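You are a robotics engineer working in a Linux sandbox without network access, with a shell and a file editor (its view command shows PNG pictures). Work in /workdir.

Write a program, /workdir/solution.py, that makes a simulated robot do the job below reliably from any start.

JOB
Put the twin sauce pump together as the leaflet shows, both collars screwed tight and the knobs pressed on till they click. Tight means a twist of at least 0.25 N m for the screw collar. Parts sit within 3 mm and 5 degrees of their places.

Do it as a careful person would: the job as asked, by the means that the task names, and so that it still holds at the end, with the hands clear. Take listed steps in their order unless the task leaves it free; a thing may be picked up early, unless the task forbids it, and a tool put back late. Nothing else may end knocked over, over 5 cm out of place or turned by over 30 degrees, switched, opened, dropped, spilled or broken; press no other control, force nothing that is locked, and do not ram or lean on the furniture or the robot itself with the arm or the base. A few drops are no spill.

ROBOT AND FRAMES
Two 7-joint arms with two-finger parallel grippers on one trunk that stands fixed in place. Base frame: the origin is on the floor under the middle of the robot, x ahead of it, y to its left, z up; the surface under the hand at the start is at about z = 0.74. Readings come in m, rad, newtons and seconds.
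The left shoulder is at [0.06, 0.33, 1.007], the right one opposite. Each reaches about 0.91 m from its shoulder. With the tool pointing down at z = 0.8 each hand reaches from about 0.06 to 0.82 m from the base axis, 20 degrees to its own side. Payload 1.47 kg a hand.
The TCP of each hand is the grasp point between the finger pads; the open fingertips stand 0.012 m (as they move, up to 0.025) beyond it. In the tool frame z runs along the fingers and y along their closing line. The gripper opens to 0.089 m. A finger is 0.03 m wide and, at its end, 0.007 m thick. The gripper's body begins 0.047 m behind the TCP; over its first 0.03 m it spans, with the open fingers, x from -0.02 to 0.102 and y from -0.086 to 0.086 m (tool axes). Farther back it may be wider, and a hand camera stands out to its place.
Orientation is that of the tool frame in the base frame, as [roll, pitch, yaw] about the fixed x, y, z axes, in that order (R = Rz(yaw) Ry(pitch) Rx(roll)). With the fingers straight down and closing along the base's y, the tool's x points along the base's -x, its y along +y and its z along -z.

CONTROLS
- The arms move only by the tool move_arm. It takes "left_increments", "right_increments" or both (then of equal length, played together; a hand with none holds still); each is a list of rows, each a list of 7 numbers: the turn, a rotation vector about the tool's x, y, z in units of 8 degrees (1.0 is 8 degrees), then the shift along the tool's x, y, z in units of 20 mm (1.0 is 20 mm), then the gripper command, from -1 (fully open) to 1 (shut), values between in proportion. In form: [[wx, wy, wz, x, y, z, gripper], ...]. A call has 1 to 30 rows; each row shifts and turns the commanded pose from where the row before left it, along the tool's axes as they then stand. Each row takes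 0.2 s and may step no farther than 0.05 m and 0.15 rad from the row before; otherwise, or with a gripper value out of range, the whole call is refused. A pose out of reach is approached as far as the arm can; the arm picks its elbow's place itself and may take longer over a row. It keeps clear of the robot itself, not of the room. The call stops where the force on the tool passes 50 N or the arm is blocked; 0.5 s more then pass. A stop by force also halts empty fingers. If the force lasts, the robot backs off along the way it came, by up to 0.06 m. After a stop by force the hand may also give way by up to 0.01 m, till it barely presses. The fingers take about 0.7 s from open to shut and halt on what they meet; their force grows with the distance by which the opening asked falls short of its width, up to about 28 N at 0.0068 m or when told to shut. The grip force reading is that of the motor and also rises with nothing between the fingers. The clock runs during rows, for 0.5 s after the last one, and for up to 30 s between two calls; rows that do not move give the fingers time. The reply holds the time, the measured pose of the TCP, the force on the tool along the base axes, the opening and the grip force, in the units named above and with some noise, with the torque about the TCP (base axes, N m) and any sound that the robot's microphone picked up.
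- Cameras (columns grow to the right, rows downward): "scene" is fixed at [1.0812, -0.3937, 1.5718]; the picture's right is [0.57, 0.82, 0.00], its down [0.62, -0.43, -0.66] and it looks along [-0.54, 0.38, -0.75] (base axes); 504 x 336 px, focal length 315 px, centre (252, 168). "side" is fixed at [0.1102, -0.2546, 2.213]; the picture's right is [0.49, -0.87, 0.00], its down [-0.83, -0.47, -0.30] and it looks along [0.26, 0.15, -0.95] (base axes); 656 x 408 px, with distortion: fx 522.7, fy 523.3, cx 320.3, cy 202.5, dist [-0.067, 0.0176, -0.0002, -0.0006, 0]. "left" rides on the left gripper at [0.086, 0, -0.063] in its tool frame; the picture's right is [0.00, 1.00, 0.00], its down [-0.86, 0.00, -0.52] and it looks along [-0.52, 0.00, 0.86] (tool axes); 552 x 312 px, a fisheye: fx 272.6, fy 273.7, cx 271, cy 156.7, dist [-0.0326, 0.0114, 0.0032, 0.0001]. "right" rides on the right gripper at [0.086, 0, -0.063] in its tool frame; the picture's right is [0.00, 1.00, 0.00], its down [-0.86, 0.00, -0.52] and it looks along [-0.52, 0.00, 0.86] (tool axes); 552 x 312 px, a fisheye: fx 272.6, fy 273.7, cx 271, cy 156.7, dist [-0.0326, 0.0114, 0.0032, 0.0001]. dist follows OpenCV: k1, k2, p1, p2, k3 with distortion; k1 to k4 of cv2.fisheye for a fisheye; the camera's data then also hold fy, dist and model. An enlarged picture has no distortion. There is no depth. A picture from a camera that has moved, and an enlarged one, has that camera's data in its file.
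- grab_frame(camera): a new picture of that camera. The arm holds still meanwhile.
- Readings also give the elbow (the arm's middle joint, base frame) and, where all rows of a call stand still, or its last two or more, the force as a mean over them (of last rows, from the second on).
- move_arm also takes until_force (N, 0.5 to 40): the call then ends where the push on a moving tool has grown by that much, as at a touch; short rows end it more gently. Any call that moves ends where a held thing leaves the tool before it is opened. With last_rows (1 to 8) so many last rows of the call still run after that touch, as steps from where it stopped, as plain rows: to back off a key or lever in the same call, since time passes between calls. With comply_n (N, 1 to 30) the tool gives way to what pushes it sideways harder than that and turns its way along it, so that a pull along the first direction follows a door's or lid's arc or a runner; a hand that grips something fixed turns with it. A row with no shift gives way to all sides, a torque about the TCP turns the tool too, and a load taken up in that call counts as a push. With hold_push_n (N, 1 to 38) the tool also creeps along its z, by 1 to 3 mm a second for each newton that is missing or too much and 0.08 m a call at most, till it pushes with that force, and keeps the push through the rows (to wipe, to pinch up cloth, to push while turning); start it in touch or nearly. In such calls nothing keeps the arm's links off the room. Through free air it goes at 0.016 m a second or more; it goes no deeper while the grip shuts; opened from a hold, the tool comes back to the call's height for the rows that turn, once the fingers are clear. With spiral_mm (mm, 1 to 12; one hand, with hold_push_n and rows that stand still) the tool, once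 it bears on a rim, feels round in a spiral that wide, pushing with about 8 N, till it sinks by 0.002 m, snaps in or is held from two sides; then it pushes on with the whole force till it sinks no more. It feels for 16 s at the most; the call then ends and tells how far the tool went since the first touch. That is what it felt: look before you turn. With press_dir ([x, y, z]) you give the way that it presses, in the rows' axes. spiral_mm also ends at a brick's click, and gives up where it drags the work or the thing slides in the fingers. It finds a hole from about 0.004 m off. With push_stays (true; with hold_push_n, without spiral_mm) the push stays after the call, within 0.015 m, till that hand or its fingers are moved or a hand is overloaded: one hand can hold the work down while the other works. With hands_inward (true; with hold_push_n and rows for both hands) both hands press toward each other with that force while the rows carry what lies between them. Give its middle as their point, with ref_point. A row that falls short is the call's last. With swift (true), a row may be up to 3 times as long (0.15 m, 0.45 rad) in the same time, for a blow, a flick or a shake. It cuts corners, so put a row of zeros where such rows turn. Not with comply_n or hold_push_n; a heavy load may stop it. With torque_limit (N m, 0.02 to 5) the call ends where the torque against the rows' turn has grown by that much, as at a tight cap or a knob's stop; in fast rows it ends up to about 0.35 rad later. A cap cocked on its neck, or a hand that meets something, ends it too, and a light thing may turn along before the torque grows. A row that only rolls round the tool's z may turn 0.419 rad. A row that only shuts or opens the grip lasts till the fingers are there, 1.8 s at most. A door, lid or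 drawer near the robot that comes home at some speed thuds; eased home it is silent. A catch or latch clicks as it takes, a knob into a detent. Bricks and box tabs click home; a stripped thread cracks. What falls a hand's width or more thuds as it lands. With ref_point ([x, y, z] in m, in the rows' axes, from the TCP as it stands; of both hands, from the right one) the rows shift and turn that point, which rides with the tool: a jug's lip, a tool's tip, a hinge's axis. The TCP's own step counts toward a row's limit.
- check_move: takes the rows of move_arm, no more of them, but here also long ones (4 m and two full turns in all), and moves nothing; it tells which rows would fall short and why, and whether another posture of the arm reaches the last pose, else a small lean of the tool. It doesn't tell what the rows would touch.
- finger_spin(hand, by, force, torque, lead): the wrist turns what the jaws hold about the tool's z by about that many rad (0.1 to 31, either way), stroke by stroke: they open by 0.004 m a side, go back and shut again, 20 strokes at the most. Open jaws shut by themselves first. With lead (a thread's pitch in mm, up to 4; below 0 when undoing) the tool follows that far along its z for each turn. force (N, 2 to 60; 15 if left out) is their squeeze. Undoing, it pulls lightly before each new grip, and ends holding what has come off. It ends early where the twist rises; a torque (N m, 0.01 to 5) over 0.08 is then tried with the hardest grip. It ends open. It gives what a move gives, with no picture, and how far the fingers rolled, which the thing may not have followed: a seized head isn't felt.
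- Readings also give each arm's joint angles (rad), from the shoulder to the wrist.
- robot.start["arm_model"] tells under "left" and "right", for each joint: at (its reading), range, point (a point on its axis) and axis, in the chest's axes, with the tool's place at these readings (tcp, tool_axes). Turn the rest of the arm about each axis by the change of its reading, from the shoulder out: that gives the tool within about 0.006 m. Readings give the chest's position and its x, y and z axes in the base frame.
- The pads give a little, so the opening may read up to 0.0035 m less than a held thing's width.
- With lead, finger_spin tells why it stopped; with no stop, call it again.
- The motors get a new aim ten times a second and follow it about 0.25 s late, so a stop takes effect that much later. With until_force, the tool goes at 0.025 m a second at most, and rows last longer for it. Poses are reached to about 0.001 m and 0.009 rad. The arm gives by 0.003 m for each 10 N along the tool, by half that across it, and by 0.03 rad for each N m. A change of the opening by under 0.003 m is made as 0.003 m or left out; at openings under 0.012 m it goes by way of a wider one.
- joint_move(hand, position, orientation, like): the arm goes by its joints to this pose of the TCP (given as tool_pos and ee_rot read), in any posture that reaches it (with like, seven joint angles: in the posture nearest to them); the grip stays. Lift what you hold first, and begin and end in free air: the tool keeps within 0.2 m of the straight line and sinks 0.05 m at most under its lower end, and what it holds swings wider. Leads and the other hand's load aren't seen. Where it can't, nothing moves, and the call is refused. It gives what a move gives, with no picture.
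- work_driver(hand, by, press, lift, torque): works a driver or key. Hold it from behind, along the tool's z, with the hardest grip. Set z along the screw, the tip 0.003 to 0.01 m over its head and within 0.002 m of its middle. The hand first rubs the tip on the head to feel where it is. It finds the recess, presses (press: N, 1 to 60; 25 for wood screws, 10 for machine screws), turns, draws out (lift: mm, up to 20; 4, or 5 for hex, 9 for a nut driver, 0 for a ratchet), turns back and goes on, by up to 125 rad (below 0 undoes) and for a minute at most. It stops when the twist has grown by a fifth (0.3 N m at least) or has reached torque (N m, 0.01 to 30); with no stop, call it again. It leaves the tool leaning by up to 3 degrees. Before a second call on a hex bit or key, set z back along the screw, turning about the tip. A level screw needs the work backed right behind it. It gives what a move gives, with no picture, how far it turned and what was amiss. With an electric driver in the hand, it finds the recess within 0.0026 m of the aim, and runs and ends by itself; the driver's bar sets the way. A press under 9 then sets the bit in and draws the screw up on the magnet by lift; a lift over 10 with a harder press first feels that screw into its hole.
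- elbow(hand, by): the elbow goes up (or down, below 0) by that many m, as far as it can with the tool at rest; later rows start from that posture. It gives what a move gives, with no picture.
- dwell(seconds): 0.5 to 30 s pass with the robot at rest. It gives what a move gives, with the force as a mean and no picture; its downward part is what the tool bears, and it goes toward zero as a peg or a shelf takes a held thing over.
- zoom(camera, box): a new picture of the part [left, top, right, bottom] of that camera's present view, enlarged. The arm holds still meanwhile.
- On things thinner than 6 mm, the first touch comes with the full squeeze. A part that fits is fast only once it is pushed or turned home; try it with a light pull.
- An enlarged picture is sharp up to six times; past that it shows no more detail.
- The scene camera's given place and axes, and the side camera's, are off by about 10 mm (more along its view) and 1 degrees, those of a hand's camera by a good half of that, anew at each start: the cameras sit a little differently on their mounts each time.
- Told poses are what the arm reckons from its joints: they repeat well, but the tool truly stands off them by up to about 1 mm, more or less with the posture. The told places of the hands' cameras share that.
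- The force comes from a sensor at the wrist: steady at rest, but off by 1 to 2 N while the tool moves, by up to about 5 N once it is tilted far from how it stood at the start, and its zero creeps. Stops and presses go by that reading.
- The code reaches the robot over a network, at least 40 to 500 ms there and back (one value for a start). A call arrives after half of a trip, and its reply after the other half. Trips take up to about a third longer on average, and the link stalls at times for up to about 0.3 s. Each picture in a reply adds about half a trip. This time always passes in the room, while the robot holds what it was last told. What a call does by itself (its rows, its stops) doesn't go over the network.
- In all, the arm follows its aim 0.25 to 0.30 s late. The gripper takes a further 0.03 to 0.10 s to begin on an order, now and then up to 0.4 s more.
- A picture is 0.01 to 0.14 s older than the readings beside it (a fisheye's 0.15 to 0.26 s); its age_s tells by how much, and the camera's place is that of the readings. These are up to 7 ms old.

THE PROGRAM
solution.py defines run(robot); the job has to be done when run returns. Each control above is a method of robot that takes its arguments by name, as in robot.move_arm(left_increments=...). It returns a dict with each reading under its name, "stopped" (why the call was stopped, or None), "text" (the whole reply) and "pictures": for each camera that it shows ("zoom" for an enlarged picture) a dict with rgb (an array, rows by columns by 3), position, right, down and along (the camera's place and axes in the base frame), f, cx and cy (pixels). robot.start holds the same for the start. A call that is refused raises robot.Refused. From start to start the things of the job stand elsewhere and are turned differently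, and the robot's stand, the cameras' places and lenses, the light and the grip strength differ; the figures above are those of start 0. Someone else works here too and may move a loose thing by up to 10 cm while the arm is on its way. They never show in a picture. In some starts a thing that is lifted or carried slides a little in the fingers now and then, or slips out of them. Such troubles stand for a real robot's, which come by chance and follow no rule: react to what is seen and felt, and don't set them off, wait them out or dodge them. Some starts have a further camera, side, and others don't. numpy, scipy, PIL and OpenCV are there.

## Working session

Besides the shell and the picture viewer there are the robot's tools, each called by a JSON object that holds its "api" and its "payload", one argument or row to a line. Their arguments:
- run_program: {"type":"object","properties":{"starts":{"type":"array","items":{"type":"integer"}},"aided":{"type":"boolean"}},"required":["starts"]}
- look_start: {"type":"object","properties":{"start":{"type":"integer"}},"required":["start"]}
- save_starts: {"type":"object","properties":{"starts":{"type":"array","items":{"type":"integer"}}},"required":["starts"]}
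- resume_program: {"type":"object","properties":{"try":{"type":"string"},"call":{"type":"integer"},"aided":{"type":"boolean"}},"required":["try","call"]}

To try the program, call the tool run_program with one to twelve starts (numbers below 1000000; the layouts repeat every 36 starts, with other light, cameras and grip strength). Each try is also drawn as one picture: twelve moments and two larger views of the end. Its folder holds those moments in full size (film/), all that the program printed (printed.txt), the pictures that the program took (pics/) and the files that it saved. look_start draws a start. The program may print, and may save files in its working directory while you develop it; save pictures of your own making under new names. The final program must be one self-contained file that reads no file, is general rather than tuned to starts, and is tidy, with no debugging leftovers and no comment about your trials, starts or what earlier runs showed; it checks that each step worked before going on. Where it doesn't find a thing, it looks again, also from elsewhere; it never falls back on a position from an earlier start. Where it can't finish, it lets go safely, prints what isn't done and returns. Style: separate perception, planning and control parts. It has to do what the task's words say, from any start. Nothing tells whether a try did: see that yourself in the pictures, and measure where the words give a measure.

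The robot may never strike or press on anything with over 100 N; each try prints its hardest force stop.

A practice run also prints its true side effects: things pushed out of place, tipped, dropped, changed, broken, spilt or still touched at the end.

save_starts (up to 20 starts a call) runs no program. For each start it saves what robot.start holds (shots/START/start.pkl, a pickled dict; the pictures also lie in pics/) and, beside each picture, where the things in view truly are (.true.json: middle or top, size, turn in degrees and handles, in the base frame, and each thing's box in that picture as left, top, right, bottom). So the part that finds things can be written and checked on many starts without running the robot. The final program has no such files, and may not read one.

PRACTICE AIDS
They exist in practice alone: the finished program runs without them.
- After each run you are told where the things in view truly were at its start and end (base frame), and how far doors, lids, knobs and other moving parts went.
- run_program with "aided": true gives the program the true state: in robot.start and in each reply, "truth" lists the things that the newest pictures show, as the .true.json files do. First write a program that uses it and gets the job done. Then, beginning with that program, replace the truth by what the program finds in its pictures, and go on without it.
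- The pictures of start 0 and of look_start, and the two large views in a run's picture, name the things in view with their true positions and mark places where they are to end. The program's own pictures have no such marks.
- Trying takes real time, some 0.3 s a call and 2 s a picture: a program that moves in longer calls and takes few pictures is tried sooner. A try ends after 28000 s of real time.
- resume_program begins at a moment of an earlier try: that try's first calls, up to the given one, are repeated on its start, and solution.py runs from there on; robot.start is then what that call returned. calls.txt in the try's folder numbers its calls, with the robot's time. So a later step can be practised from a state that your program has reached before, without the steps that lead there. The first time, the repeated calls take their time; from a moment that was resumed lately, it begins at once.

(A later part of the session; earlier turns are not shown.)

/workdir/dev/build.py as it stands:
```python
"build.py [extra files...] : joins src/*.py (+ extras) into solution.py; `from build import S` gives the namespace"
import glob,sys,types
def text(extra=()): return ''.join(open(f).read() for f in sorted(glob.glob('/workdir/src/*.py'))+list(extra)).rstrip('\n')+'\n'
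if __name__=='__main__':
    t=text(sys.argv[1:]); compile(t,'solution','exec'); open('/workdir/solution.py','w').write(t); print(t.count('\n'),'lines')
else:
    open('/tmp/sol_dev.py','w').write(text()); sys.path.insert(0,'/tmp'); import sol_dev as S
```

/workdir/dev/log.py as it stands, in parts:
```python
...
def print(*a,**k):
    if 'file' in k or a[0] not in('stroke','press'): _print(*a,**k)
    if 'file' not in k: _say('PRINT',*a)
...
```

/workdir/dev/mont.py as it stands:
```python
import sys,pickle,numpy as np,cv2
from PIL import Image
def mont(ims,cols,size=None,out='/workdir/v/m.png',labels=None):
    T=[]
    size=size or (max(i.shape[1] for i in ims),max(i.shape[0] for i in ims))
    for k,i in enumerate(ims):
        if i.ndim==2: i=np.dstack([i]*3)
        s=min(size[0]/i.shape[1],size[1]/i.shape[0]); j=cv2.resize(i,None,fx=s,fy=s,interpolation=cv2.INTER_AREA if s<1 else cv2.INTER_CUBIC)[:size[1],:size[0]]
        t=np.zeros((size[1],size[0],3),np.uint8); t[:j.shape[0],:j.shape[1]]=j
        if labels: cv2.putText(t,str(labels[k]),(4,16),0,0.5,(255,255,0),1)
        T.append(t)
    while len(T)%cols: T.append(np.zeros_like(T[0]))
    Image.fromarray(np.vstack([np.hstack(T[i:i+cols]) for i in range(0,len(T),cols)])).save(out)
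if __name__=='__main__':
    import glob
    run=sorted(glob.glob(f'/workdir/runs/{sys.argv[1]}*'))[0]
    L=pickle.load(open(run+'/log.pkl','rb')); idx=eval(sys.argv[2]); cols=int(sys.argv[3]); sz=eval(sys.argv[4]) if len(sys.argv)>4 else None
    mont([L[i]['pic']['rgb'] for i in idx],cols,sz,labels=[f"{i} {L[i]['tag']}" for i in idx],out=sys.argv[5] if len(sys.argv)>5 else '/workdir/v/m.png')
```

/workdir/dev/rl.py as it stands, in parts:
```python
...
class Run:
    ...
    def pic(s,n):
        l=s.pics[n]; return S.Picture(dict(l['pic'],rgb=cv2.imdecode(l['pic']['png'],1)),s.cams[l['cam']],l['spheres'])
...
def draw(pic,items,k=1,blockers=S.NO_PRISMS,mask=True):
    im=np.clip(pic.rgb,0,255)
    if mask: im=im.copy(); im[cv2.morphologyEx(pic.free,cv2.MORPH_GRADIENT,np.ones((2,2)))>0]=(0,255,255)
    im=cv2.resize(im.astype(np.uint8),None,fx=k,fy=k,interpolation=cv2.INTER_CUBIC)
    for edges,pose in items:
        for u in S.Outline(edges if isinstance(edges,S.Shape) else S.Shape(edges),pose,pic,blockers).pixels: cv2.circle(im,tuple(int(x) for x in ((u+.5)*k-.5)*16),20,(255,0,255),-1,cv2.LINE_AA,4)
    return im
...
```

```bash
cd /workdir; cat src/k_control.py src/l_cell.py src/n_job.py
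```

```text
# ======================================================================================
# Control
# ======================================================================================

NO_LOAD = np.zeros((0, 4))


class Link:
    """The connection to the robot; it keeps the newest readings."""

    def __init__(self, robot):
        self.robot, self.readings = robot, dict(robot.start)

    def call(self, control, **arguments):
        try:
            reply = getattr(self.robot, control)(**arguments)
        except self.robot.Refused as refusal:
            raise Trouble(f"{control} was refused: {refusal}") from refusal
        self.readings.update(reply)
        return reply


class Arm:
    """One arm with its gripper and camera. Rows are relative, so the commanded pose is tracked here."""

    def __init__(self, link, side):
        self.link, self.side = link, side
        self.kinematics = Kinematics(link.readings, side)
        self.camera = Camera(link.readings["pictures"][side])
        self.aim = self.pose
        self.asked_opening = self.opening
        self.load = NO_LOAD  # Points over the part that it holds, in the tool frame.

    def reading(self, name):
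        return np.array(self.link.readings[f"{self.side}_{name}"], float)

    @property
    def pose(self):
        return frame(self.reading("tool_pos"), Rotation.from_euler("xyz", self.reading("ee_rot")).as_matrix())

    @property
    def joints(self):
        return self.reading("joint angles")

    @property
    def opening(self):
        return float(self.reading("opening"))

    def spheres(self):
        return np.vstack([np.column_stack(self.kinematics.link_spheres(self.joints)),
                          place_spheres(gripper_spheres(self.opening), self.pose)])

    def hand_spheres(self):
        return np.vstack([gripper_spheres(self.opening), self.load])

    def bulk(self):
        """Spheres that cover the arm and what it holds."""
        return np.vstack([self.spheres(), place_spheres(self.load + (0, 0, 0, 12 * MM), self.pose)])

    def rows(self, poses):
        """Rows that lead through the poses, and where they end. The robot takes shifts in whole tenths of a millimetre."""
        rows, aim, grip = [], self.aim, np.clip(1 - 2 * self.asked_opening / FULL_OPENING, -1, 1)
        for pose in poses:
            step = np.linalg.inv(aim) @ pose
            rotation, shift = np.round(rotation_vector(step[:3, :3]), 4), np.round(step[:3, 3], 4)
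            rows.append(np.r_[rotation / (8 * DEG), shift / 0.02, grip].tolist())
            aim = aim @ frame(shift, rotation_matrix(rotation))
        return rows, aim

    def follow(self, poses, **options):
        """Moves through the poses, one a row, and returns the last reply; a stop ends the move."""
        for first in range(0, len(poses), 30):
            rows, aim = self.rows(poses[first:first + 30])
            reply = self.link.call("move_arm", **{f"{self.side}_increments": rows}, **options)
            self.aim = self.pose if reply["stopped"] else aim
            if reply["stopped"]:
                break
        return reply

    def move(self, target, step=0.02, **options):
        """Moves in a straight line, by at most step a row."""
        shift = target[:3, 3] - self.aim[:3, 3]
        rotation = rotation_vector(self.aim[:3, :3].T @ target[:3, :3])
        count = int(max(np.linalg.norm(shift) / step, np.linalg.norm(rotation) / 0.1)) + 1
        parts = np.arange(1, count + 1)[:, None] / count
        return self.follow(frame(self.aim[:3, 3] + parts * shift, self.aim[:3, :3] @ rotation_matrix(parts * rotation)), **options)

    def set_opening(self, opening):
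        self.asked_opening = opening
        return self.follow([self.aim])

    def swing(self, joints):
        """Goes by the joints to a posture."""
        pose = self.kinematics.forward(joints)[2]
        angles = Rotation.from_matrix(pose[:3, :3]).as_euler("xyz")
        reply = self.link.call("joint_move", hand=self.side, position=pose[:3, 3].tolist(),
                               orientation=angles.tolist(), like=joints.tolist())
        self.aim = self.pose if reply["stopped"] else pose
        return reply

    def photograph(self, points, hidden_by):
        reply = self.link.call("zoom", camera=self.side, box=self.camera.zoom_box(self.pose, points))
        return Picture(reply["pictures"]["zoom"], self.camera, hidden_by)

    def rest(self, seconds=0.5):
        return self.link.call("dwell", seconds=seconds)


class Cell:
    """Both arms in their room: free moves and pictures."""

    def __init__(self, robot):
        self.link = Link(robot)
        self.arms = {side: Arm(self.link, side) for side in ("left", "right")}
        self.scene = Scene([Picture(robot.start["pictures"][side], arm.camera, self.spheres()) for side, arm in self.arms.items()])
        self.parked = {}  # The spheres of each arm where it waits.
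        self.at_work = set()

    def other(self, arm):
        return self.arms["right" if arm.side == "left" else "left"]

    def nearer_arm(self, point):
        return self.arms["left" if point[1] > 0.03 else "right"]

    def spheres(self):
        return np.vstack([arm.spheres() for arm in self.arms.values()])

    def space(self, arm, without=None):
        other = self.other(arm)
        return Space(arm.kinematics, self.scene.prisms(without), self.parked.get(other, other.spheres()), self.scene.ceiling())

    def spaces(self, without):
        return {side: self.space(arm, without) for side, arm in self.arms.items()}

    def travel(self, arm, joints, settle=True, alone=True):
        """Takes the arm through free air to a posture; if alone, once the other arm is out of its way."""
        if alone and self.other(arm) in self.at_work:
            self.park(self.other(arm))
        route = replace(self.space(arm), other_arm=self.other(arm).bulk()).route(arm.joints, joints, arm.hand_spheres())
        if route is None:
            raise Trouble("there is no free route for the arm")
        self.at_work.add(arm)
        for posture in route:
            expect_free(arm.swing(posture))
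        if settle:
            arm.rest()

    def park(self, arm):
        outward = arm.kinematics.outward
        poses = frame((0.30, 0.27 if outward > 0 else -0.36, 1.18), pointing_down(outward * np.array([90, 120, 150]) * DEG, 0))
        joints, cost = self.space(arm).postures(poses[:, None])
        self.travel(arm, joints[cost.argmin(), 0], settle=False, alone=False)
        self.parked[arm] = arm.spheres()
        self.at_work.remove(arm)

    def close_up(self, arm, points, margin=12 * MM):
        return arm.photograph(np.vstack([points + margin * axis for axis in (AHEAD, -AHEAD, LEFT, -LEFT)]), self.spheres())

    def views(self, arm, target, radius, stances):
        """Pictures of the target from each yaw, lean and distance that the arm can come near to."""
        pictures = []
        for yaw, lean, distance in stances:
            joints = self.space(arm).viewpoint(target, arm.kinematics.outward * yaw * DEG, lean * DEG, distance)
            if joints is not None:
                self.travel(arm, joints)
                pictures.append(arm.photograph(target + radius * ring_round(target - (arm.pose @ CAMERA_POSE)[:3, 3], 12), self.spheres()))
        return pictures


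def expect_free(reply):
    if reply["stopped"]:
        raise Trouble(f"a free move was stopped: {reply['stopped']}")


# ======================================================================================
# The job
# ======================================================================================

# Yaw, lean and distance of the hand camera.
OVERVIEWS = ((200, 10, 0.5), (100, 0, 0.5), (20, 0, 0.5))
STAND_VIEWS = ((200, 10, 0.42), (270, 0, 0.30), (170, 25, 0.26), (90, -10, 0.26), (20, 0, 0.32))
WIDE_VIEWS = ((-35, 0, 0.48), (40, 0, 0.48), (120, 0, 0.48), (190, 15, 0.48))
NEAR_VIEWS = ((0, 0, 0.36), (80, 0, 0.36), (160, 10, 0.36), (240, 10, 0.36))
FRONT_VIEWS = ((60, 0, 0.42), (160, 0, 0.42))
CLOSE_STANCES = ((0, -5), (85, -5), (170, 0), (255, 0))
OTHER_VIEWS = ((0, 0, 0.42), (80, 0, 0.42), (160, 10, 0.42), (240, 10, 0.42))
MOST_TROUBLES = 8  # In one step.


def survey(cell):
    """Calibrates both hand cameras on the stand and finds everything on the table."""
    scene, pictures, stands = cell.scene, [], []
    middle = np.array([*scene.table.mean(0), TABLE_HEIGHT + 0.02])
    for side in ("right", "left"):
        cell.park(cell.arms[side])
    for arm in cell.arms.values():
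        wide, stand = [], None
        for stance in OVERVIEWS:
            wide += cell.views(arm, middle - 0.04 * AHEAD, 0.32, [stance])
            stand = find_stand(wide[-1], scene.table) if wide else None
            if stand is not None:
                break
        else:
            raise Trouble("the stand is nowhere to be seen")
        close = cell.views(arm, stand[:3, 3] + 0.02 * UP, 0.15, STAND_VIEWS)
        wide += cell.views(arm, middle + (-0.05, 0.28 * arm.kinematics.outward, 0), 0.34, WIDE_VIEWS)
        wide += cell.views(arm, middle - 0.2 * AHEAD, 0.26, FRONT_VIEWS)
        stands.append(calibrate(arm.camera, stand, close, wide))
        pictures += wide
    cell.park(arm)
    scene.table, scene.height = find_table(pictures, TABLE_HEIGHT), np.mean(stands, 0)[2, 3]
    scene.things.append(Thing(STAND, upright((*np.mean(stands, 0)[:2, 3], scene.height), yaw_of(stands[0])), assembled=True))
    scene.update(pictures)
    for kind in scene.missing():
        look_again(cell, kind)


def look_again(cell, kind, last_seen=None):
    """Looks for a missing thing of the kind: round the place where it was last seen, then all over the table."""
    scene = cell.scene
    middle = np.array([*scene.table.mean(0), scene.height + 0.02])
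    spots = [(middle + (x, y, 0), 0.26, OTHER_VIEWS) for x, y in ((-0.05, 0.3), (-0.17, 0), (-0.05, -0.3))]
    if last_seen is not None:
        place = np.array([*last_seen[:2], scene.height + 0.04])
        spots = [(place, 0.18, NEAR_VIEWS)] + sorted(spots, key=lambda spot: np.linalg.norm(spot[0] - place))
    for target, radius, stances in spots:
        if kind not in scene.missing():
            return
        pictures, known = cell.views(cell.nearer_arm(target), target, radius, stances), scene.all(kind)
        scene.update(pictures)
        for thing in scene.all(kind):
            if thing not in known and kind.bodies:
                examine(cell, thing)
        for thing in scene.glimpses(kind, pictures)[:2] if kind in scene.missing() and kind.bodies else ():
            if kind in scene.missing():
                scene.things.append(thing)
                examine(cell, thing)


def examine(cell, thing):
    """Looks closely, from several sides, whether a part is there and how it lies."""
    radius = thing.kind.radius + 0.015
    stances = [(yaw, lean, max(0.24, 2.6 * radius)) for yaw, lean in CLOSE_STANCES]
    cell.scene.recognise(thing, cell.views(cell.nearer_arm(thing.middle), thing.middle, radius, stances))


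def fill(cell, seats):
    """Does one step of the leaflet. A part that has fallen or was moved is found again and taken from where it is."""
    scene, troubles, last_seen = cell.scene, 0, None
    while empty := [seat for seat in seats if seat.thing is None]:
        kind = empty[0].kind
        least_support = FAINT_SUPPORT if kind in scene.missing() else CLEAR_SUPPORT
        look_again(cell, kind, last_seen)
        things, empty = scene.loose(kind), [seat for seat in empty if seat.kind is kind]
        if not things:
            raise Trouble(f"no {kind.name} was found")
        astray = [thing for thing in things if not thing.stands or thing.position[2] > scene.height + 0.03]
        plan = make_plan(cell.spaces, astray[:1] or things, empty)
        if plan is None:
            raise Trouble(f"there is no way to bring the {kind.name} to its place")
        transfer = Transfer(cell, plan)
        try:
            transfer.run(least_support)
        except Trouble as trouble:
            print(f"Trouble: {trouble}")
            last_seen, troubles = transfer.abandon(), troubles + 1
            if troubles > MOST_TROUBLES or transfer.fastened:
                raise


def run(robot):
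    cell, steps = Cell(robot), leaflet_steps(None)
    try:
        survey(cell)
        steps = leaflet_steps(cell.scene.all(STAND)[0])
        for seats in steps:
            fill(cell, seats)
    except Trouble as trouble:
        print(f"Giving up: {trouble}")
    for arm in list(cell.at_work):
        with contextlib.suppress(Trouble):
            cell.park(arm)
    left_over = [seat.kind.name for seats in steps for seat in seats if seat.thing is None]
    print(f"Not done, still to be fitted: {', '.join(left_over)}" if left_over else "The pump is put together.")
```

```bash
cd /workdir; cat src/m_skills.py; cat dev/log.py dev/inject.py dev/r1.py
```

```text
# ======================================================================================
# Control: taking and fitting parts
# ======================================================================================

TOUCH = 4.0
GRIP_PRESS, TIP_PRESS = 20.0, 36.0
CHECK_VIEWS = ((30, 10, 0.24), (130, 10, 0.24), (220, 10, 0.24))
SEATED_WITHIN = 2 * MM
FEELING = np.vstack([(0, 0, 0), 0.9 * MM * ring_round(UP, 4)[[0, 2, 1, 3]] @ turn(UP, 45 * DEG), 1.7 * MM * ring_round(UP, 4)[[0, 2, 1, 3]]])
THREAD_PITCH = 3 * MM
TIGHT, TIGHT_ENOUGH = 0.38, 0.31


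class Carrier:
    """One arm's dealings with one part: it takes it, carries it and lets it go."""

    def __init__(self, cell, leg):
        self.cell, self.arm, self.pick, self.place = cell, cell.arms[leg.side], leg.pick, leg.place
        self.hold, self.kind = leg.pick.hold, leg.pick.hold.kind
        self.grasp = np.linalg.inv(self.hold.tool)  # The part's pose in the tool frame.

    @property
    def part(self):
        return Thing(self.kind, self.arm.pose @ self.grasp)

    def holds(self):
        return self.arm.asked_opening == 0 and abs(self.arm.opening - self.hold.width) < min(3.5 * MM, 0.6 * self.hold.width)

    def expect_held(self):
        if not self.holds():
            raise Trouble(f"the fingers do not hold the {self.kind.name}")

    def take_up(self, thing, least_support):
        """Takes the thing from where it lies, after a last look at it."""
        arm, scene, planned = self.arm, self.cell.scene, thing.pose
        self.cell.travel(arm, self.pick.hover, settle=False)
        arm.set_opening(self.pick.opening)
        expect_free(arm.move(self.pick.ready, 0.015))
        there = scene.confirm(thing, self.cell.close_up(arm, thing.hull), least_support)
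        scene.things.remove(thing)
        if not there:
            raise Trouble(f"the {self.kind.name} is not where it was")
        self.pick = self.pick.moved(thing.pose @ np.linalg.inv(planned))
        self.grip()
        expect_free(arm.move(raised(self.pick.hand, self.pick.lift), 0.012))
        self.expect_held()

    def take_over(self, giver):
        """Takes the part that the other hand holds out."""
        giver.measure_grasp()
        self.pick = self.pick.moved(giver.part.pose @ np.linalg.inv(giver.place.part))
        self.cell.travel(self.arm, self.pick.hover, settle=False, alone=False)
        self.arm.set_opening(self.pick.opening)
        giver.expect_held()
        self.grip()

    def grip(self):
        """Goes in and shuts the fingers; comes out again if that fails."""
        try:
            expect_free(self.arm.move(self.pick.ready, 0.015))
            expect_free(self.arm.move(self.pick.hand, until_force=TOUCH))
            self.arm.set_opening(0)
            self.expect_held()
        except Trouble:
            self.let_go(self.pick, WAY_IN)
            raise
        self.arm.load = place_spheres(self.kind.husk, self.grasp)

    def measure_grasp(self):
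        self.expect_held()
        part, hand = self.part, self.arm.pose
        shape = self.kind.standing if self.hold in fitting_holds(self.kind) else self.kind.all_round
        pads = hand @ frame((0, 0, fingertip(self.hold.width) - 6 * MM))
        self.grasp = np.linalg.inv(hand) @ locate_held(shape, part.pose, pads, self.cell.close_up(self.arm, part.hull))

    def let_go(self, approach, distance=0.06):
        self.arm.set_opening(approach.opening)
        self.arm.load = NO_LOAD
        expect_free(self.arm.move(frame(distance * approach.way) @ self.arm.aim, 0.012))

    def rise(self):
        """Takes the hand straight up until it is clear to travel."""
        arm, lifts = self.arm, np.arange(0, 0.24, 0.01)
        clear = self.cell.space(arm).hover_clearance(raised(arm.aim, lifts), arm.hand_spheres()) > TRAVEL_MARGIN
        if not clear[0]:
            expect_free(arm.move(raised(arm.aim, lifts[clear.argmax() if clear.any() else -1]), 0.015))

    def set_down(self):
        """Puts the part back or, if it was handed over, on a free spot. If it cannot get there, it is lowered where it is."""
        arm, scene, approach = self.arm, self.cell.scene, self.pick
        foot, way = scene.height, UP
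        with contextlib.suppress(Trouble):
            self.rise()
            if not approach.lift:
                spots = scene.free_spots(self.kind.radius + 0.02, arm.pose[:3, 3])[:25]
                approach = way_to_set_down(self.cell.space(arm), self.hold, spots) or approach
            self.cell.travel(arm, approach.hover)
            self.measure_grasp()
            if approach.lift:
                hand = approach.part @ np.linalg.inv(self.grasp)
                expect_free(arm.move(raised(hand, arm.aim[2, 3] - hand[2, 3])))
                foot, way = Thing(self.kind, approach.part).foot, approach.way
        if self.holds():
            height = self.part.foot - foot
            arm.follow(raised(arm.aim, descent(height, -2.5 * MM, [0]) - height), until_force=TOUCH)
            self.let_go(replace(approach, way=way))

    def withdraw(self):
        """Leaves the hand open and clear of everything."""
        if self.arm.asked_opening == 0:
            self.arm.set_opening(self.pick.opening)
        self.arm.load = NO_LOAD
        self.rise()


class Transfer:
    """Brings one part to its seat, as a plan has it."""

    def __init__(self, cell, plan):
        self.cell, self.scene, self.thing, self.seat, self.kind = cell, cell.scene, plan.thing, plan.seat, plan.thing.kind
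        self.carriers = [Carrier(cell, leg) for leg in plan.legs]
        self.carrier, self.fitter = self.carriers[0], self.carriers[-1]
        self.arm, self.place = self.fitter.arm, self.fitter.place
        self.part_at_release = np.linalg.inv(self.seat.pose) @ self.place.part
        self.fastened = self.checked = False

    def run(self, least_support):
        self.measure_seat()
        self.carrier.take_up(self.thing, least_support)
        if self.carrier is not self.fitter:
            self.hand_over()
        self.cell.travel(self.arm, self.place.hover)
        self.fit()
        self.fitter.let_go(self.place)
        self.check()

    def measure_seat(self):
        """Measures what the part goes onto, from the very posture in which the part will be brought."""
        self.cell.travel(self.arm, self.place.hover)
        tops = [base.hull[base.hull[:, 2] > base.hull[:, 2].max() - 45 * MM] for base in self.seat.bases]
        picture = self.cell.close_up(self.arm, np.vstack(tops))
        for base in self.seat.bases:
            self.scene.confirm(base, picture, FAINT_SUPPORT)

    def hand_over(self):
        giver = self.carrier
        self.cell.travel(giver.arm, giver.place.hover)
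        self.fitter.take_over(giver)
        self.carrier = self.fitter
        giver.let_go(giver.place, STAND_OFF)
        self.cell.park(giver.arm)
        self.fitter.expect_held()

    def fit(self):
        """Lowers the part into its seat and makes it fast there."""
        goal = self.seat.pose @ self.part_at_release
        sway = (self.seat.bases[-1].position - self.seat.bases[0].position) * (1, 1, 0)
        for _ in range(3):
            self.fitter.measure_grasp()
            if self.insert(goal, sway):
                break
            self.arm.move(raised(goal @ np.linalg.inv(self.fitter.grasp), self.place.lift), 0.012)
        else:
            raise Trouble(f"the {self.kind.name} does not go home")
        self.fastened = self.kind in FASTENINGS
        if self.fastened:
            FASTENINGS[self.kind](self.arm, self.seat.pose, self.place)

    def insert(self, goal, sway):
        """Lowers the part to the goal, feeling round for the way wherever it catches. Tells whether it got there."""
        arm, handling, grasp = self.arm, HANDLING[self.kind], self.fitter.grasp
        narrows = np.array(handling.narrows) - handling.release
        hand = goal @ np.linalg.inv(grasp)
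        height = max(handling.entry - handling.release, 0) + 4 * MM
        bottom = -2.5 * MM if np.isclose(narrows, 0).any() else 0.0
        arm.move(raised(hand, arm.aim[2, 3] - hand[2, 3]))
        expect_free(arm.move(frame(sway) @ raised(hand, height), until_force=TOUCH))
        lag = 0.7 * ((arm.aim - arm.pose) @ grasp)[:3, 3] * (1, 1, 0)
        for aside in FEELING @ goal[:3, :3].T:
            heights = descent(height, bottom, narrows)[:, None]
            path = frame(heights * UP + np.clip(heights / 0.05, 0, 1) * sway + lag + aside) @ hand
            if aside.any():
                arm.follow([raised(arm.aim, 3 * MM), path[0]])
            arm.follow(path, until_force=TOUCH)
            self.fitter.expect_held()
            height = arm.pose[2, 3] - hand[2, 3]
            if height < SEATED_WITHIN:
                return True
            height += 3 * MM
        return False

    def check(self):
        """Looks whether the part sits as it should, and notes where it is."""
        thing, seat, self.checked = self.thing, self.seat, True
        thing.pose, thing.assembled = seat.pose, True
        self.scene.things.append(thing)
        try:
            pose = self.look_into_barrel() if self.kind in (BALL, SPRING) else self.look_at_seat()
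        finally:
            self.scene.things.remove(thing)
        if not sits(self.kind, pose, seat.pose):
            raise Trouble(f"the {self.kind.name} does not sit in its place")
        thing.pose, seat.thing = upright((*pose[:2, 3], seat.pose[2, 3]), yaw_of(pose)), thing
        self.scene.things.append(thing)

    def look_at_seat(self):
        blockers, hull = self.scene.blockers(self.thing), self.thing.hull
        pose = locate_seated(self.kind, self.seat.pose, [self.cell.close_up(self.arm, hull)], blockers)
        self.fitter.rise()
        if not sits(self.kind, pose, self.seat.pose):
            pictures = self.cell.views(self.arm, hull.mean(0), 0.6 * np.ptp(hull, axis=0).max() + 0.01, CHECK_VIEWS)
            pose = locate_seated(self.kind, self.seat.pose, pictures, blockers)
        return pose

    def look_into_barrel(self):
        barrel = self.seat.base.thing
        mouth = barrel.position + BARREL.prisms[0][6] * UP
        self.fitter.rise()
        joints = self.cell.space(self.arm).overhead(mouth, self.arm.joints)
        if joints is None:
            raise Trouble("the camera cannot get over the barrel")
        self.cell.travel(self.arm, joints)
        return self.seat.pose if lies_in_barrel(self.kind, barrel, self.cell.close_up(self.arm, mouth[None], 22 * MM)) else None

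    def abandon(self):
        """After a trouble: frees the hand, and looks whether the part fell into its seat. Gives the place where it was last."""
        if self.carrier.holds() and not self.fastened:
            self.carrier.set_down()
        last_seen = self.carrier.part.middle
        self.carrier.withdraw()
        over_seat = np.linalg.norm((last_seen - self.seat.pose[:3, 3])[:2]) < 0.05 and self.thing not in self.scene.things
        if over_seat and self.carrier is self.fitter and not self.checked and self.kind not in FASTENINGS:
            with contextlib.suppress(Trouble):
                self.check()
        return last_seen


def sits(kind, pose, seat):
    return (pose is not None and np.linalg.norm((pose - seat)[:3, 3]) < 3.5 * MM and tilt_of(pose) < 3.5 * DEG
            and (not kind.symmetry or abs(wrap(yaw_of(pose) - yaw_of(seat))) < 4 * DEG))


def descent(top, bottom, narrows):
    """Heights for the rows of a way down; they lie close together where the part may meet something."""
    heights = [top]
    while heights[-1] > bottom:
        careful = any(-2 * MM < heights[-1] - narrow < 5.5 * MM for narrow in narrows)
        heights.append(max(heights[-1] - (1.2 * MM if careful else 4 * MM), bottom))
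    return np.array(heights)


def press(arm, force):
    """Presses straight down, harder step by step, until a click is heard or the force is reached. Tells whether it clicked."""
    start = arm.reading("ft_force")[2]
    for _ in range(int(force / 2)):
        reply = arm.follow(raised(arm.aim, -np.array([1, 2, 3, 3]) * MM))
        print("press", (arm.pose[:3, 3] * 1000).round(1), arm.reading("ft_force").round(1))
        if "snap" in reply["text"] or "click" in reply["text"]:
            return True
        if arm.reading("ft_force")[2] - start > force:
            break
    return False


def snap(arm, seat, approach):
    """Presses the knob on its rod until it clicks: in the grip, and if that is too weak, with the shut fingertips."""
    held = arm.aim
    clicked = press(arm, GRIP_PRESS)
    arm.move(held, 0.004)
    if not clicked:
        arm.set_opening(approach.opening)
        arm.move(raised(held, 0.04))
        arm.set_opening(0)
        tip = transform(frame(rotation=held[:3, :3]), np.array([(-13 * MM * np.sign(np.round(held[2, 0], 1)), 0, fingertip(0))]))[0]
        over_knob = frame(seat[:3, 3] + KNOB.prisms[0][6] * UP - tip, held[:3, :3])
        arm.move(raised(over_knob, 8 * MM))
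        arm.move(raised(over_knob, -3 * MM), 0.0015, until_force=TOUCH)
        clicked = press(arm, TIP_PRESS)
        arm.move(raised(over_knob, 8 * MM), 0.004)
    if not clicked:
        raise Trouble("the knob does not click")


def twist(arm, centre):
    """The counter-clockwise torque on the hand about the vertical through the centre."""
    return (arm.reading("ft_torque") + np.cross(arm.pose[:3, 3] - centre, arm.reading("ft_force")))[2]


def screw(arm, seat, approach):
    """Turns the collar, which rests on its thread, clockwise in strokes until it proves tight in two grips running."""
    centre, start = seat[:3, 3], raised(arm.aim, -0.5 * MM)
    lowest = start[2, 3] - 1.8 * MM

    def turned(angles, pitch=0.0):
        return frame(centre) @ upright(np.outer(-angles / (2 * np.pi) * pitch, UP), -angles) @ frame(-centre) @ start

    total, was_tight, zero = 0.0, False, twist(arm, centre)
    while total < 3.2 * 2 * np.pi:
        pace = 0.09 if total + approach.stroke < 1.9 * 2 * np.pi and not was_tight else 0.05
        reply = arm.follow(turned(np.arange(approach.stroke, 0, -pace)[::-1], THREAD_PITCH), torque_limit=TIGHT)
        angle = wrap(yaw_of(start) - yaw_of(arm.aim))
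        tight = "torque" in (reply["stopped"] or "") or twist(arm, centre) - zero > TIGHT_ENOUGH
        print("stroke", round(angle, 2), tight, round(twist(arm, centre) - zero, 3), arm.reading("ft_force").round(1), (arm.pose[:3, 3] * 1000).round(1), round(arm.opening, 4))
        if tight and was_tight:
            return
        total, was_tight = total + max(angle, 0.3), tight
        arm.set_opening(approach.opening)
        start = raised(start, max(-angle / (2 * np.pi) * THREAD_PITCH, lowest - start[2, 3]))
        expect_free(arm.follow(turned(np.linspace(angle, 0, int(abs(angle) / 0.14) + 2))))
        zero = twist(arm, centre)
        arm.set_opening(0)
    raise Trouble("the collar does not get tight")


FASTENINGS = {COLLAR: screw, KNOB: snap}




# ---- dev logging wrapper
import pickle as _pk, sys as _sys, time as _tm, traceback as _tb, os as _os, re as _re
_SEEN={}; _LOG=[]; _N=[0]; _CELL=[None]; _F=open('dev.txt','w',buffering=1)
def _say(*a): print(f'[{_N[0]}]',*a,file=_F)
def _mm(v): return np.round(np.asarray(v)*1000,1).tolist()
def _d(a,b):
    "pose b against a, base axes"
    return f"d{_mm((b-a)[:3,3])} r{np.round(np.degrees(rotation_vector(b[:3,:3]@a[:3,:3].T)),1).tolist()}"
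_call=Link.call
def _c(self,control,**k):
    if not _SEEN:
        for t in self.readings.get('truth') or []: _SEEN.setdefault((t['name'],),[]).append(np.array(t['centre']))
    r=_call(self,control,**k); _N[0]+=1
    side=k.get('hand') or k.get('camera') or ('left' if 'left_increments' in k else 'right' if 'right_increments' in k else None)
    _LOG.append(dict(n=_N[0],call=control,args=k,reply={a:b for a,b in r.items() if a!='pictures'}))
    for t in r.get('truth') or []:
        key=(t['name'],); c=np.array(t['centre']); known=_SEEN.setdefault(key,[])
        if not any(np.linalg.norm(c-o)<.004 for o in known):
            if len(known)>=(1 if t['name'] in('drip tray','red tub','brown tub','pump stand','push knob','screw collar') else 2) and c[2]<.83 and np.linalg.norm((c-_SEEN[('pump stand',)][0])[:2])>.1 and not any(np.linalg.norm(c-np.array(self.readings[s+'_tool_pos']))<.07 and self.readings[s+'_finger_force']>5 for s in('left','right')): _say('  TRUTH new',t['name'],_mm(c),t.get('yaw'),_mm(t.get('size',0)))
            known.append(c)
    heard=_re.findall(r'heard.*',r['text'])
    if r.get('stopped') or heard: _say('  ',control,side,'STOP' ,(r.get('stopped') or '').split(';')[0].replace('the force on the tool changed by as much as was asked','touch').replace('stopped in ','')[:110],heard,side and (_mm(r[side+'_tool_pos']),np.round(r[side+'_ft_force'],1).tolist(),np.round(r[side+'_ft_torque'],2).tolist(),_mm(r[side+'_opening'])))
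    return r
Link.call=_c
_pinit=Picture.__init__
def _pi(self,data,camera,spheres):
    _pinit(self,data,camera,spheres); self.n=_N[0]
    f=_sys._getframe(1); names=[]
    while f and len(names)<6: names.append(f.f_code.co_name); f=f.f_back
    _LOG.append(dict(n=_N[0],pic={**{k:v for k,v in data.items() if k!='rgb'},'png':cv2.imencode('.png',data['rgb'])[1]},mount=camera.mount.copy(),cam=id(camera),spheres=spheres,stack=names))
Picture.__init__=_pi
def _wrap(name,after,owner=None):
    f=getattr(owner,name) if owner else globals()[name]
    def g(*a,**k):
        before=after(None,*a,**k) if getattr(after,'pre',0) else None
        r=f(*a,**k); after((r,before) if getattr(after,'pre',0) else r,*a,**k); return r
    if owner: setattr(owner,name,g)
    else: globals()[name]=g
def _held(r,shape,expected,pads,picture):
    kind=[k for k in HANDLING if shape in(k.standing,k.all_round)][0]
    _LOG.append(dict(n=picture.n,fit='held',kind=kind.name,prior=expected,pose=r,pads=pads,round=shape is kind.all_round))
    i=np.linalg.inv(pads); _say('held',kind.name,_d(i@expected,i@r),'sup %.2f'%support(shape,r,[picture]))
_wrap('locate_held',_held)
def _seated(r,kind,seat,pictures,blockers):
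    _LOG.append(dict(n=pictures[-1].n,fit='seated',kind=kind.name,prior=seat,pose=seat if r is None else r,blockers=blockers))
    _say('seated',kind.name,len(pictures),None if r is None else _d(seat,r)+' sup %.2f'%support(kind.standing,r,pictures,blockers,.8*MM))
_wrap('locate_seated',_seated)
def _conf(r,scene,thing,picture,least):
    if r is None: return thing.pose.copy()
    ok,old=r; b=scene.blockers(thing)
    _LOG.append(dict(n=picture.n,fit='confirm',kind=thing.kind.name,prior=old,pose=thing.pose.copy(),blockers=b,ok=ok,assembled=thing.assembled,round=not thing.stands))
    _say('confirm',thing.kind.name,ok,_d(old,thing.pose),'sup %.2f'%support(thing.shape,thing.pose,[picture],b,.8*MM))
_wrap('lies_in_barrel',lambda r,kind,b,p:_say('inbarrel',kind.name,r))
_conf.pre=1; _wrap('confirm',_conf,Scene)
def _upd(r,scene,pictures,*a,**k):
    _LOG.append(dict(n=_N[0],things=[(t.kind.name,t.pose.copy(),t.assembled) for t in scene.things],table=scene.table,pics=[p.n for p in pictures],height=scene.height))
    _say('update',' '.join(f"{t.kind.name}{np.round(t.position[:2]*1000).astype(int).tolist()}" for t in scene.things if not t.assembled),'missing',[k.name for k in scene.missing()],'height',_mm(scene.height))
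_wrap('update',_upd,Scene)
def _cal(r,camera,stand,close,wide):
    _LOG.append(dict(n=_N[0],calibrated=id(camera),mount=camera.mount.copy())); _say('calibrate',_d(stand,r),'mount',_d(np.eye(4),camera.mount),'sup %.2f'%support(STAND.standing,r,close))
_wrap('calibrate',_cal)
def _np(p,spaces,things,seats):
    _LOG.append(dict(n=_N[0],planned=[(t.kind.name,t.pose.copy()) for t in things],seats=[s.pose for s in seats],known=[(t.kind.name,t.pose.copy(),t.assembled) for t in _CELL[0].scene.things],table=_CELL[0].scene.table,height=_CELL[0].scene.height))
    if p is None: return _say('PLAN none',things[0].kind.name)
    _say('PLAN',p.thing.kind.name,*['%s w%.0f lean %.0f cost %.1f/%.1f open %.0f/%.0f lift %.2f/%.2f'%(l.side,l.pick.hold.width*1000,np.degrees(np.arccos(np.clip(-l.pick.hand[2,2],-1,1))),l.pick.cost,l.place.cost,l.pick.opening*1000,l.place.opening*1000,l.pick.lift,l.place.lift) for l in p.legs],'clock',_CELL[0].link.readings['clock'])
_wrap('make_plan',_np)
def _ts(t): return f"{_mm(t.middle-(0,0,.74))} t{np.degrees(tilt_of(t.pose)):.0f} foot{(t.foot-.74)*1000:.0f}"
def _rec(r,scene,thing,pictures):
    if r is None: return thing.pose.copy()
    b=scene.blockers(thing); k=thing.kind
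    _LOG.append(dict(n=_N[0],fit='recognise',kind=k.name,prior=r[1],pose=thing.pose.copy(),blockers=b,pics=[p.n for p in pictures],round=True,height=scene.height,ok=thing in scene.things))
    T=[np.linalg.norm(t['centre']-thing.hull.min(0)/2-thing.hull.max(0)/2) for t in _CELL[0].link.readings.get('truth') or [] if k.name in t['name']]
    _say('recognise',k.name,thing in scene.things,len(pictures),_ts(thing),'from t%.0f'%np.degrees(tilt_of(r[1])),'sup %.2f ev %.0f err %.0f'%(support(k.all_round,thing.pose,pictures,b,.8*MM),evidence(k.all_round,thing.pose,pictures,b),min(T,default=9)*1000))
_rec.pre=1; _wrap('recognise',_rec,Scene)
def _gl(r,scene,kind,pictures):
    b=prisms_of(scene.things); _LOG.append(dict(n=_N[0],glimpses=kind.name,poses=[t.pose.copy() for t in r],pics=[p.n for p in pictures],blockers=b,table=scene.table,height=scene.height))
    _say('glimpses',kind.name,*[_ts(t)+' sup %.2f;'%support(kind.all_round,t.pose,pictures,b,.8*MM) for t in r[:3]],'truth',[_mm(np.subtract(t['centre'],(0,0,.74))) for t in _CELL[0].link.readings.get('truth') or [] if kind.name in t['name']])
_wrap('glimpses',_gl,Scene)
_wrap('take_over',lambda r,c,g:_say('taken over F',c.arm.reading('ft_force').round(1).tolist(),g.arm.reading('ft_force').round(1).tolist(),_mm(c.arm.opening)),Carrier)
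def _ins(r,t,goal,sway): _say('insert',r,_d(goal,t.fitter.part.pose),'F',np.round(t.arm.reading('ft_force'),1).tolist(),'sway',_mm(sway[:2]))
_wrap('insert',_ins,Transfer)
_wrap('screw',lambda r,arm,*a:_say('screwed',_mm(arm.pose[:3,3]),arm.reading('ft_force').round(1).tolist(),arm.reading('ft_torque').round(2).tolist()))
_wrap('__init__',lambda r,cell,robot:_CELL.__setitem__(0,cell),Cell)
_print=print
def print(*a,**k):
    if 'file' in k or a[0] not in('stroke','press'): _print(*a,**k)
    if 'file' not in k: _say('PRINT',*a)
_run=run
def run(robot):
    t=_tm.time()
    try: _run(robot)
    except Exception: print(_tb.format_exc()[-900:])
    finally:
        _say('END wall',round(_tm.time()-t),'cpu',round(_tm.process_time()),'clock',_CELL[0].link.readings['clock'])
        _pk.dump(dict(log=_LOG,start=dict(robot.start),cams={id(a.camera):s for s,a in _CELL[0].arms.items()}),open('log.pkl','wb'))


# ---- dev: lets go of chosen parts on purpose, to practise the recovery
_K=int(_os.getcwd().split('start')[-1]); _RNG=np.random.default_rng(_K); _DO=[None]
_SETS=[{TRAY:1,RED_TUB:1,BROWN_TUB:1,LID:2},{BARREL:2,SPRING:2,PLUNGER:1},{PLUNGER:2,COLLAR:2,KNOB:2},{LID:2,SPRING:2,KNOB:2}]
_LEFT=dict(_SETS[_K%4])
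_grip=Carrier.grip
def _g(self):
    _grip(self)
    if _LEFT.get(self.kind,0)>0 and self.pick.lift and self.hold in fitting_holds(self.kind) and abs(self.pick.part[2,3]-.74)<.025 and (not self.cell.scene.__dict__.get('dropped') or _RNG.random()<0):
        _LEFT[self.kind]-=1; _DO[0]=(self,'lift' if _RNG.random()<.5 else 'carry'); self.cell.scene.dropped=True
    else: self.cell.scene.dropped=False
Carrier.grip=_g
def _open_in(c,poses):
    arm=c.arm; rows,aim=arm.rows(poses); g=1-2*(c.hold.width+.012)/FULL_OPENING
    for r in rows[-2:]: r[6]=g
    arm.link.call('move_arm',**{arm.side+'_increments':rows}); arm.aim=arm.pose; arm.set_opening(0); _say('DROP',c.kind.name,_DO[0][1],_mm(c.part.middle-(0,0,.74))); _DO[0]=None
    return {'stopped':'test drop'}
_move=Arm.move
def _m(self,target,step=.02,**k):
    if _DO[0] and _DO[0][1]=='lift':
        n=int(_RNG.uniform(.4,1)*_DO[0][0].pick.lift/.012)+2
        return _open_in(_DO[0][0],raised(self.aim,.012*np.arange(1,n+1)))
    return _move(self,target,step,**k)
Arm.move=_m
_swing=Arm.swing
def _s(self,joints):
    if not(_DO[0] and _DO[0][1]=='carry'): return _swing(self,joints)
    J=np.linspace(self.joints,joints,400); P=self.kinematics.forward(J)[2]; i=int(_RNG.uniform(0,.6)*399)
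    s=np.r_[0,np.cumsum(np.maximum(np.linalg.norm(np.diff(P[:,:3,3],axis=0),axis=1)/.03,np.linalg.norm(rotation_vector(P[1:,:3,:3]@P[:-1,:3,:3].transpose(0,2,1)),axis=1)/.11))]
    idx=np.minimum(np.searchsorted(s,s[i]+np.arange(-4,2)),399)
    if idx[0]>0: _swing(self,J[idx[0]])
    return _open_in(_DO[0][0],P[idx[1:]])
Arm.swing=_s
"r1.py RUN:n ... : recognise overlays (prior, result)"
from rl import *
import sys
ims=[]
for x in sys.argv[1:]:
    name,n=x.split(':'); R=Run(name.replace('_','_start')); f=[f for f in R.fits if f['n']==int(n) and f['fit']=='recognise'][0]; k=KINDS[f['kind']]; P=[R.pic(m) for m in f['pics']]
    for pose in(f['prior'],S.fit_steady(k,f['prior'],P,f['blockers']),f['pose']): print(x,np.round(pose[:3,3]*1000,1),'sup %.2f ev %.0f standing %.2f'%(S.support(k.all_round,pose,P,f['blockers'],.0008),S.evidence(k.all_round,pose,P,f['blockers']),S.support(k.standing,pose,P,f['blockers'],.0008)))
    ims+=[draw(P[1],[(k.all_round,f[key])],1,f['blockers']) for key in('prior','pose')]
mont(ims,len(ims) if len(ims)<5 else 4,(400,400))
```

```bash
cd /workdir/dev; cat rl.py; cat ed.py; export OMP_NUM_THREADS=1 OPENBLAS_NUM_THREADS=1; python3 - <<'E'
from rl import *
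R=Run('024_start7'); f=[f for f in R.fits if f['n']==109 and f['fit']=='recognise'][0]; print(f['pics'])
P=[R.pic(m) for m in f['pics']]
ims=[draw(p,[],1,f['blockers']) for p in P]
mont(ims,2,(552,552))
E
```

```text
"run log access"
from build import S
import pickle,glob,numpy as np,cv2
from mont import mont
KINDS={k.name:k for k in vars(S).values() if isinstance(k,S.Kind)}
class Run:
    def __init__(s,name):
        s.dir=sorted(glob.glob(f'/workdir/runs/{name}'+('' if 'start' in name else '*')))[0]; d=pickle.load(open(s.dir+'/log.pkl','rb')); s.log=d['log']; s.start=d['start']; s.side=d['cams']
        s.cams={i:S.Camera(d['start']['pictures'][h]) for i,h in d['cams'].items()} if 'arm_model' in d['start'] else None
        for l in s.log:
            if 'calibrated' in l: s.cams[l['calibrated']].mount=l['mount']
        s.pics={l['n']:l for l in s.log if 'pic' in l}; s.calls={l['n']:l for l in s.log if 'call' in l}; s.fits=[l for l in s.log if 'fit' in l]
    def pic(s,n):
        l=s.pics[n]; return S.Picture(dict(l['pic'],rgb=cv2.imdecode(l['pic']['png'],1)),s.cams[l['cam']],l['spheres'])
    def fitpic(s,f):
        p=s.pic(f['n'])
        if 'free' in f: p.free=np.unpackbits(f['free'])[:p.free.size].reshape(p.free.shape).astype(np.float32)
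        return p
def draw(pic,items,k=1,blockers=S.NO_PRISMS,mask=True):
    im=np.clip(pic.rgb,0,255)
    if mask: im=im.copy(); im[cv2.morphologyEx(pic.free,cv2.MORPH_GRADIENT,np.ones((2,2)))>0]=(0,255,255)
    im=cv2.resize(im.astype(np.uint8),None,fx=k,fy=k,interpolation=cv2.INTER_CUBIC)
    for edges,pose in items:
        for u in S.Outline(edges if isinstance(edges,S.Shape) else S.Shape(edges),pose,pic,blockers).pixels: cv2.circle(im,tuple(int(x) for x in ((u+.5)*k-.5)*16),20,(255,0,255),-1,cv2.LINE_AA,4)
    return im
def show(R,ns,cols=3,size=(500,500)):
    F=[f for f in R.fits if f['n'] in ns]
    mont([draw(R.fitpic(f),[(KINDS[f['kind']].all_round if f.get('round') else KINDS[f['kind']].edges,f['pose'])],1,f.get('blockers',S.NO_PRISMS)) for f in F],cols,size,labels=[f"{f['n']} {f['fit']} {f['kind']}" for f in F])
if __name__=='__main__':
    import sys; R=Run(sys.argv[1]); show(R,eval(sys.argv[2]),*(eval(a) for a in sys.argv[3:]))
def sub(p,a,b,n=1):
    p=p if p[0]=='/' else '/workdir/src/'+p.replace('.py','')+'.py'; t=open(p).read(); assert a in t,(p,a); open(p,'w').write(t.replace(a,b) if n==0 else t.replace(a,b,n))
def between(p,a,b,new):
    p=p if p[0]=='/' else '/workdir/src/'+p.replace('.py','')+'.py'; t=open(p).read(); i=t.index(a); j=t.index(b,i) if b else len(t); open(p,'w').write(t[:i]+new+t[j:])
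[100, 103, 106, 109]
```

View /workdir/dev/v/m.png

```text
The path /workdir/dev/v/m.png does not exist. Please provide a valid path.
```

```bash
cd /workdir/dev; cat mont.py; ls /workdir/v | head -3
```

```text
import sys,pickle,numpy as np,cv2
from PIL import Image
def mont(ims,cols,size=None,out='/workdir/v/m.png',labels=None):
    T=[]
    size=size or (max(i.shape[1] for i in ims),max(i.shape[0] for i in ims))
    for k,i in enumerate(ims):
        if i.ndim==2: i=np.dstack([i]*3)
        s=min(size[0]/i.shape[1],size[1]/i.shape[0]); j=cv2.resize(i,None,fx=s,fy=s,interpolation=cv2.INTER_AREA if s<1 else cv2.INTER_CUBIC)[:size[1],:size[0]]
        t=np.zeros((size[1],size[0],3),np.uint8); t[:j.shape[0],:j.shape[1]]=j
        if labels: cv2.putText(t,str(labels[k]),(4,16),0,0.5,(255,255,0),1)
        T.append(t)
    while len(T)%cols: T.append(np.zeros_like(T[0]))
    Image.fromarray(np.vstack([np.hstack(T[i:i+cols]) for i in range(0,len(T),cols)])).save(out)
if __name__=='__main__':
    import glob
    run=sorted(glob.glob(f'/workdir/runs/{sys.argv[1]}*'))[0]
    L=pickle.load(open(run+'/log.pkl','rb')); idx=eval(sys.argv[2]); cols=int(sys.argv[3]); sz=eval(sys.argv[4]) if len(sys.argv)>4 else None
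    mont([L[i]['pic']['rgb'] for i in idx],cols,sz,labels=[f"{i} {L[i]['tag']}" for i in idx],out=sys.argv[5] if len(sys.argv)>5 else '/workdir/v/m.png')
m.png
m2.png
n.png
```

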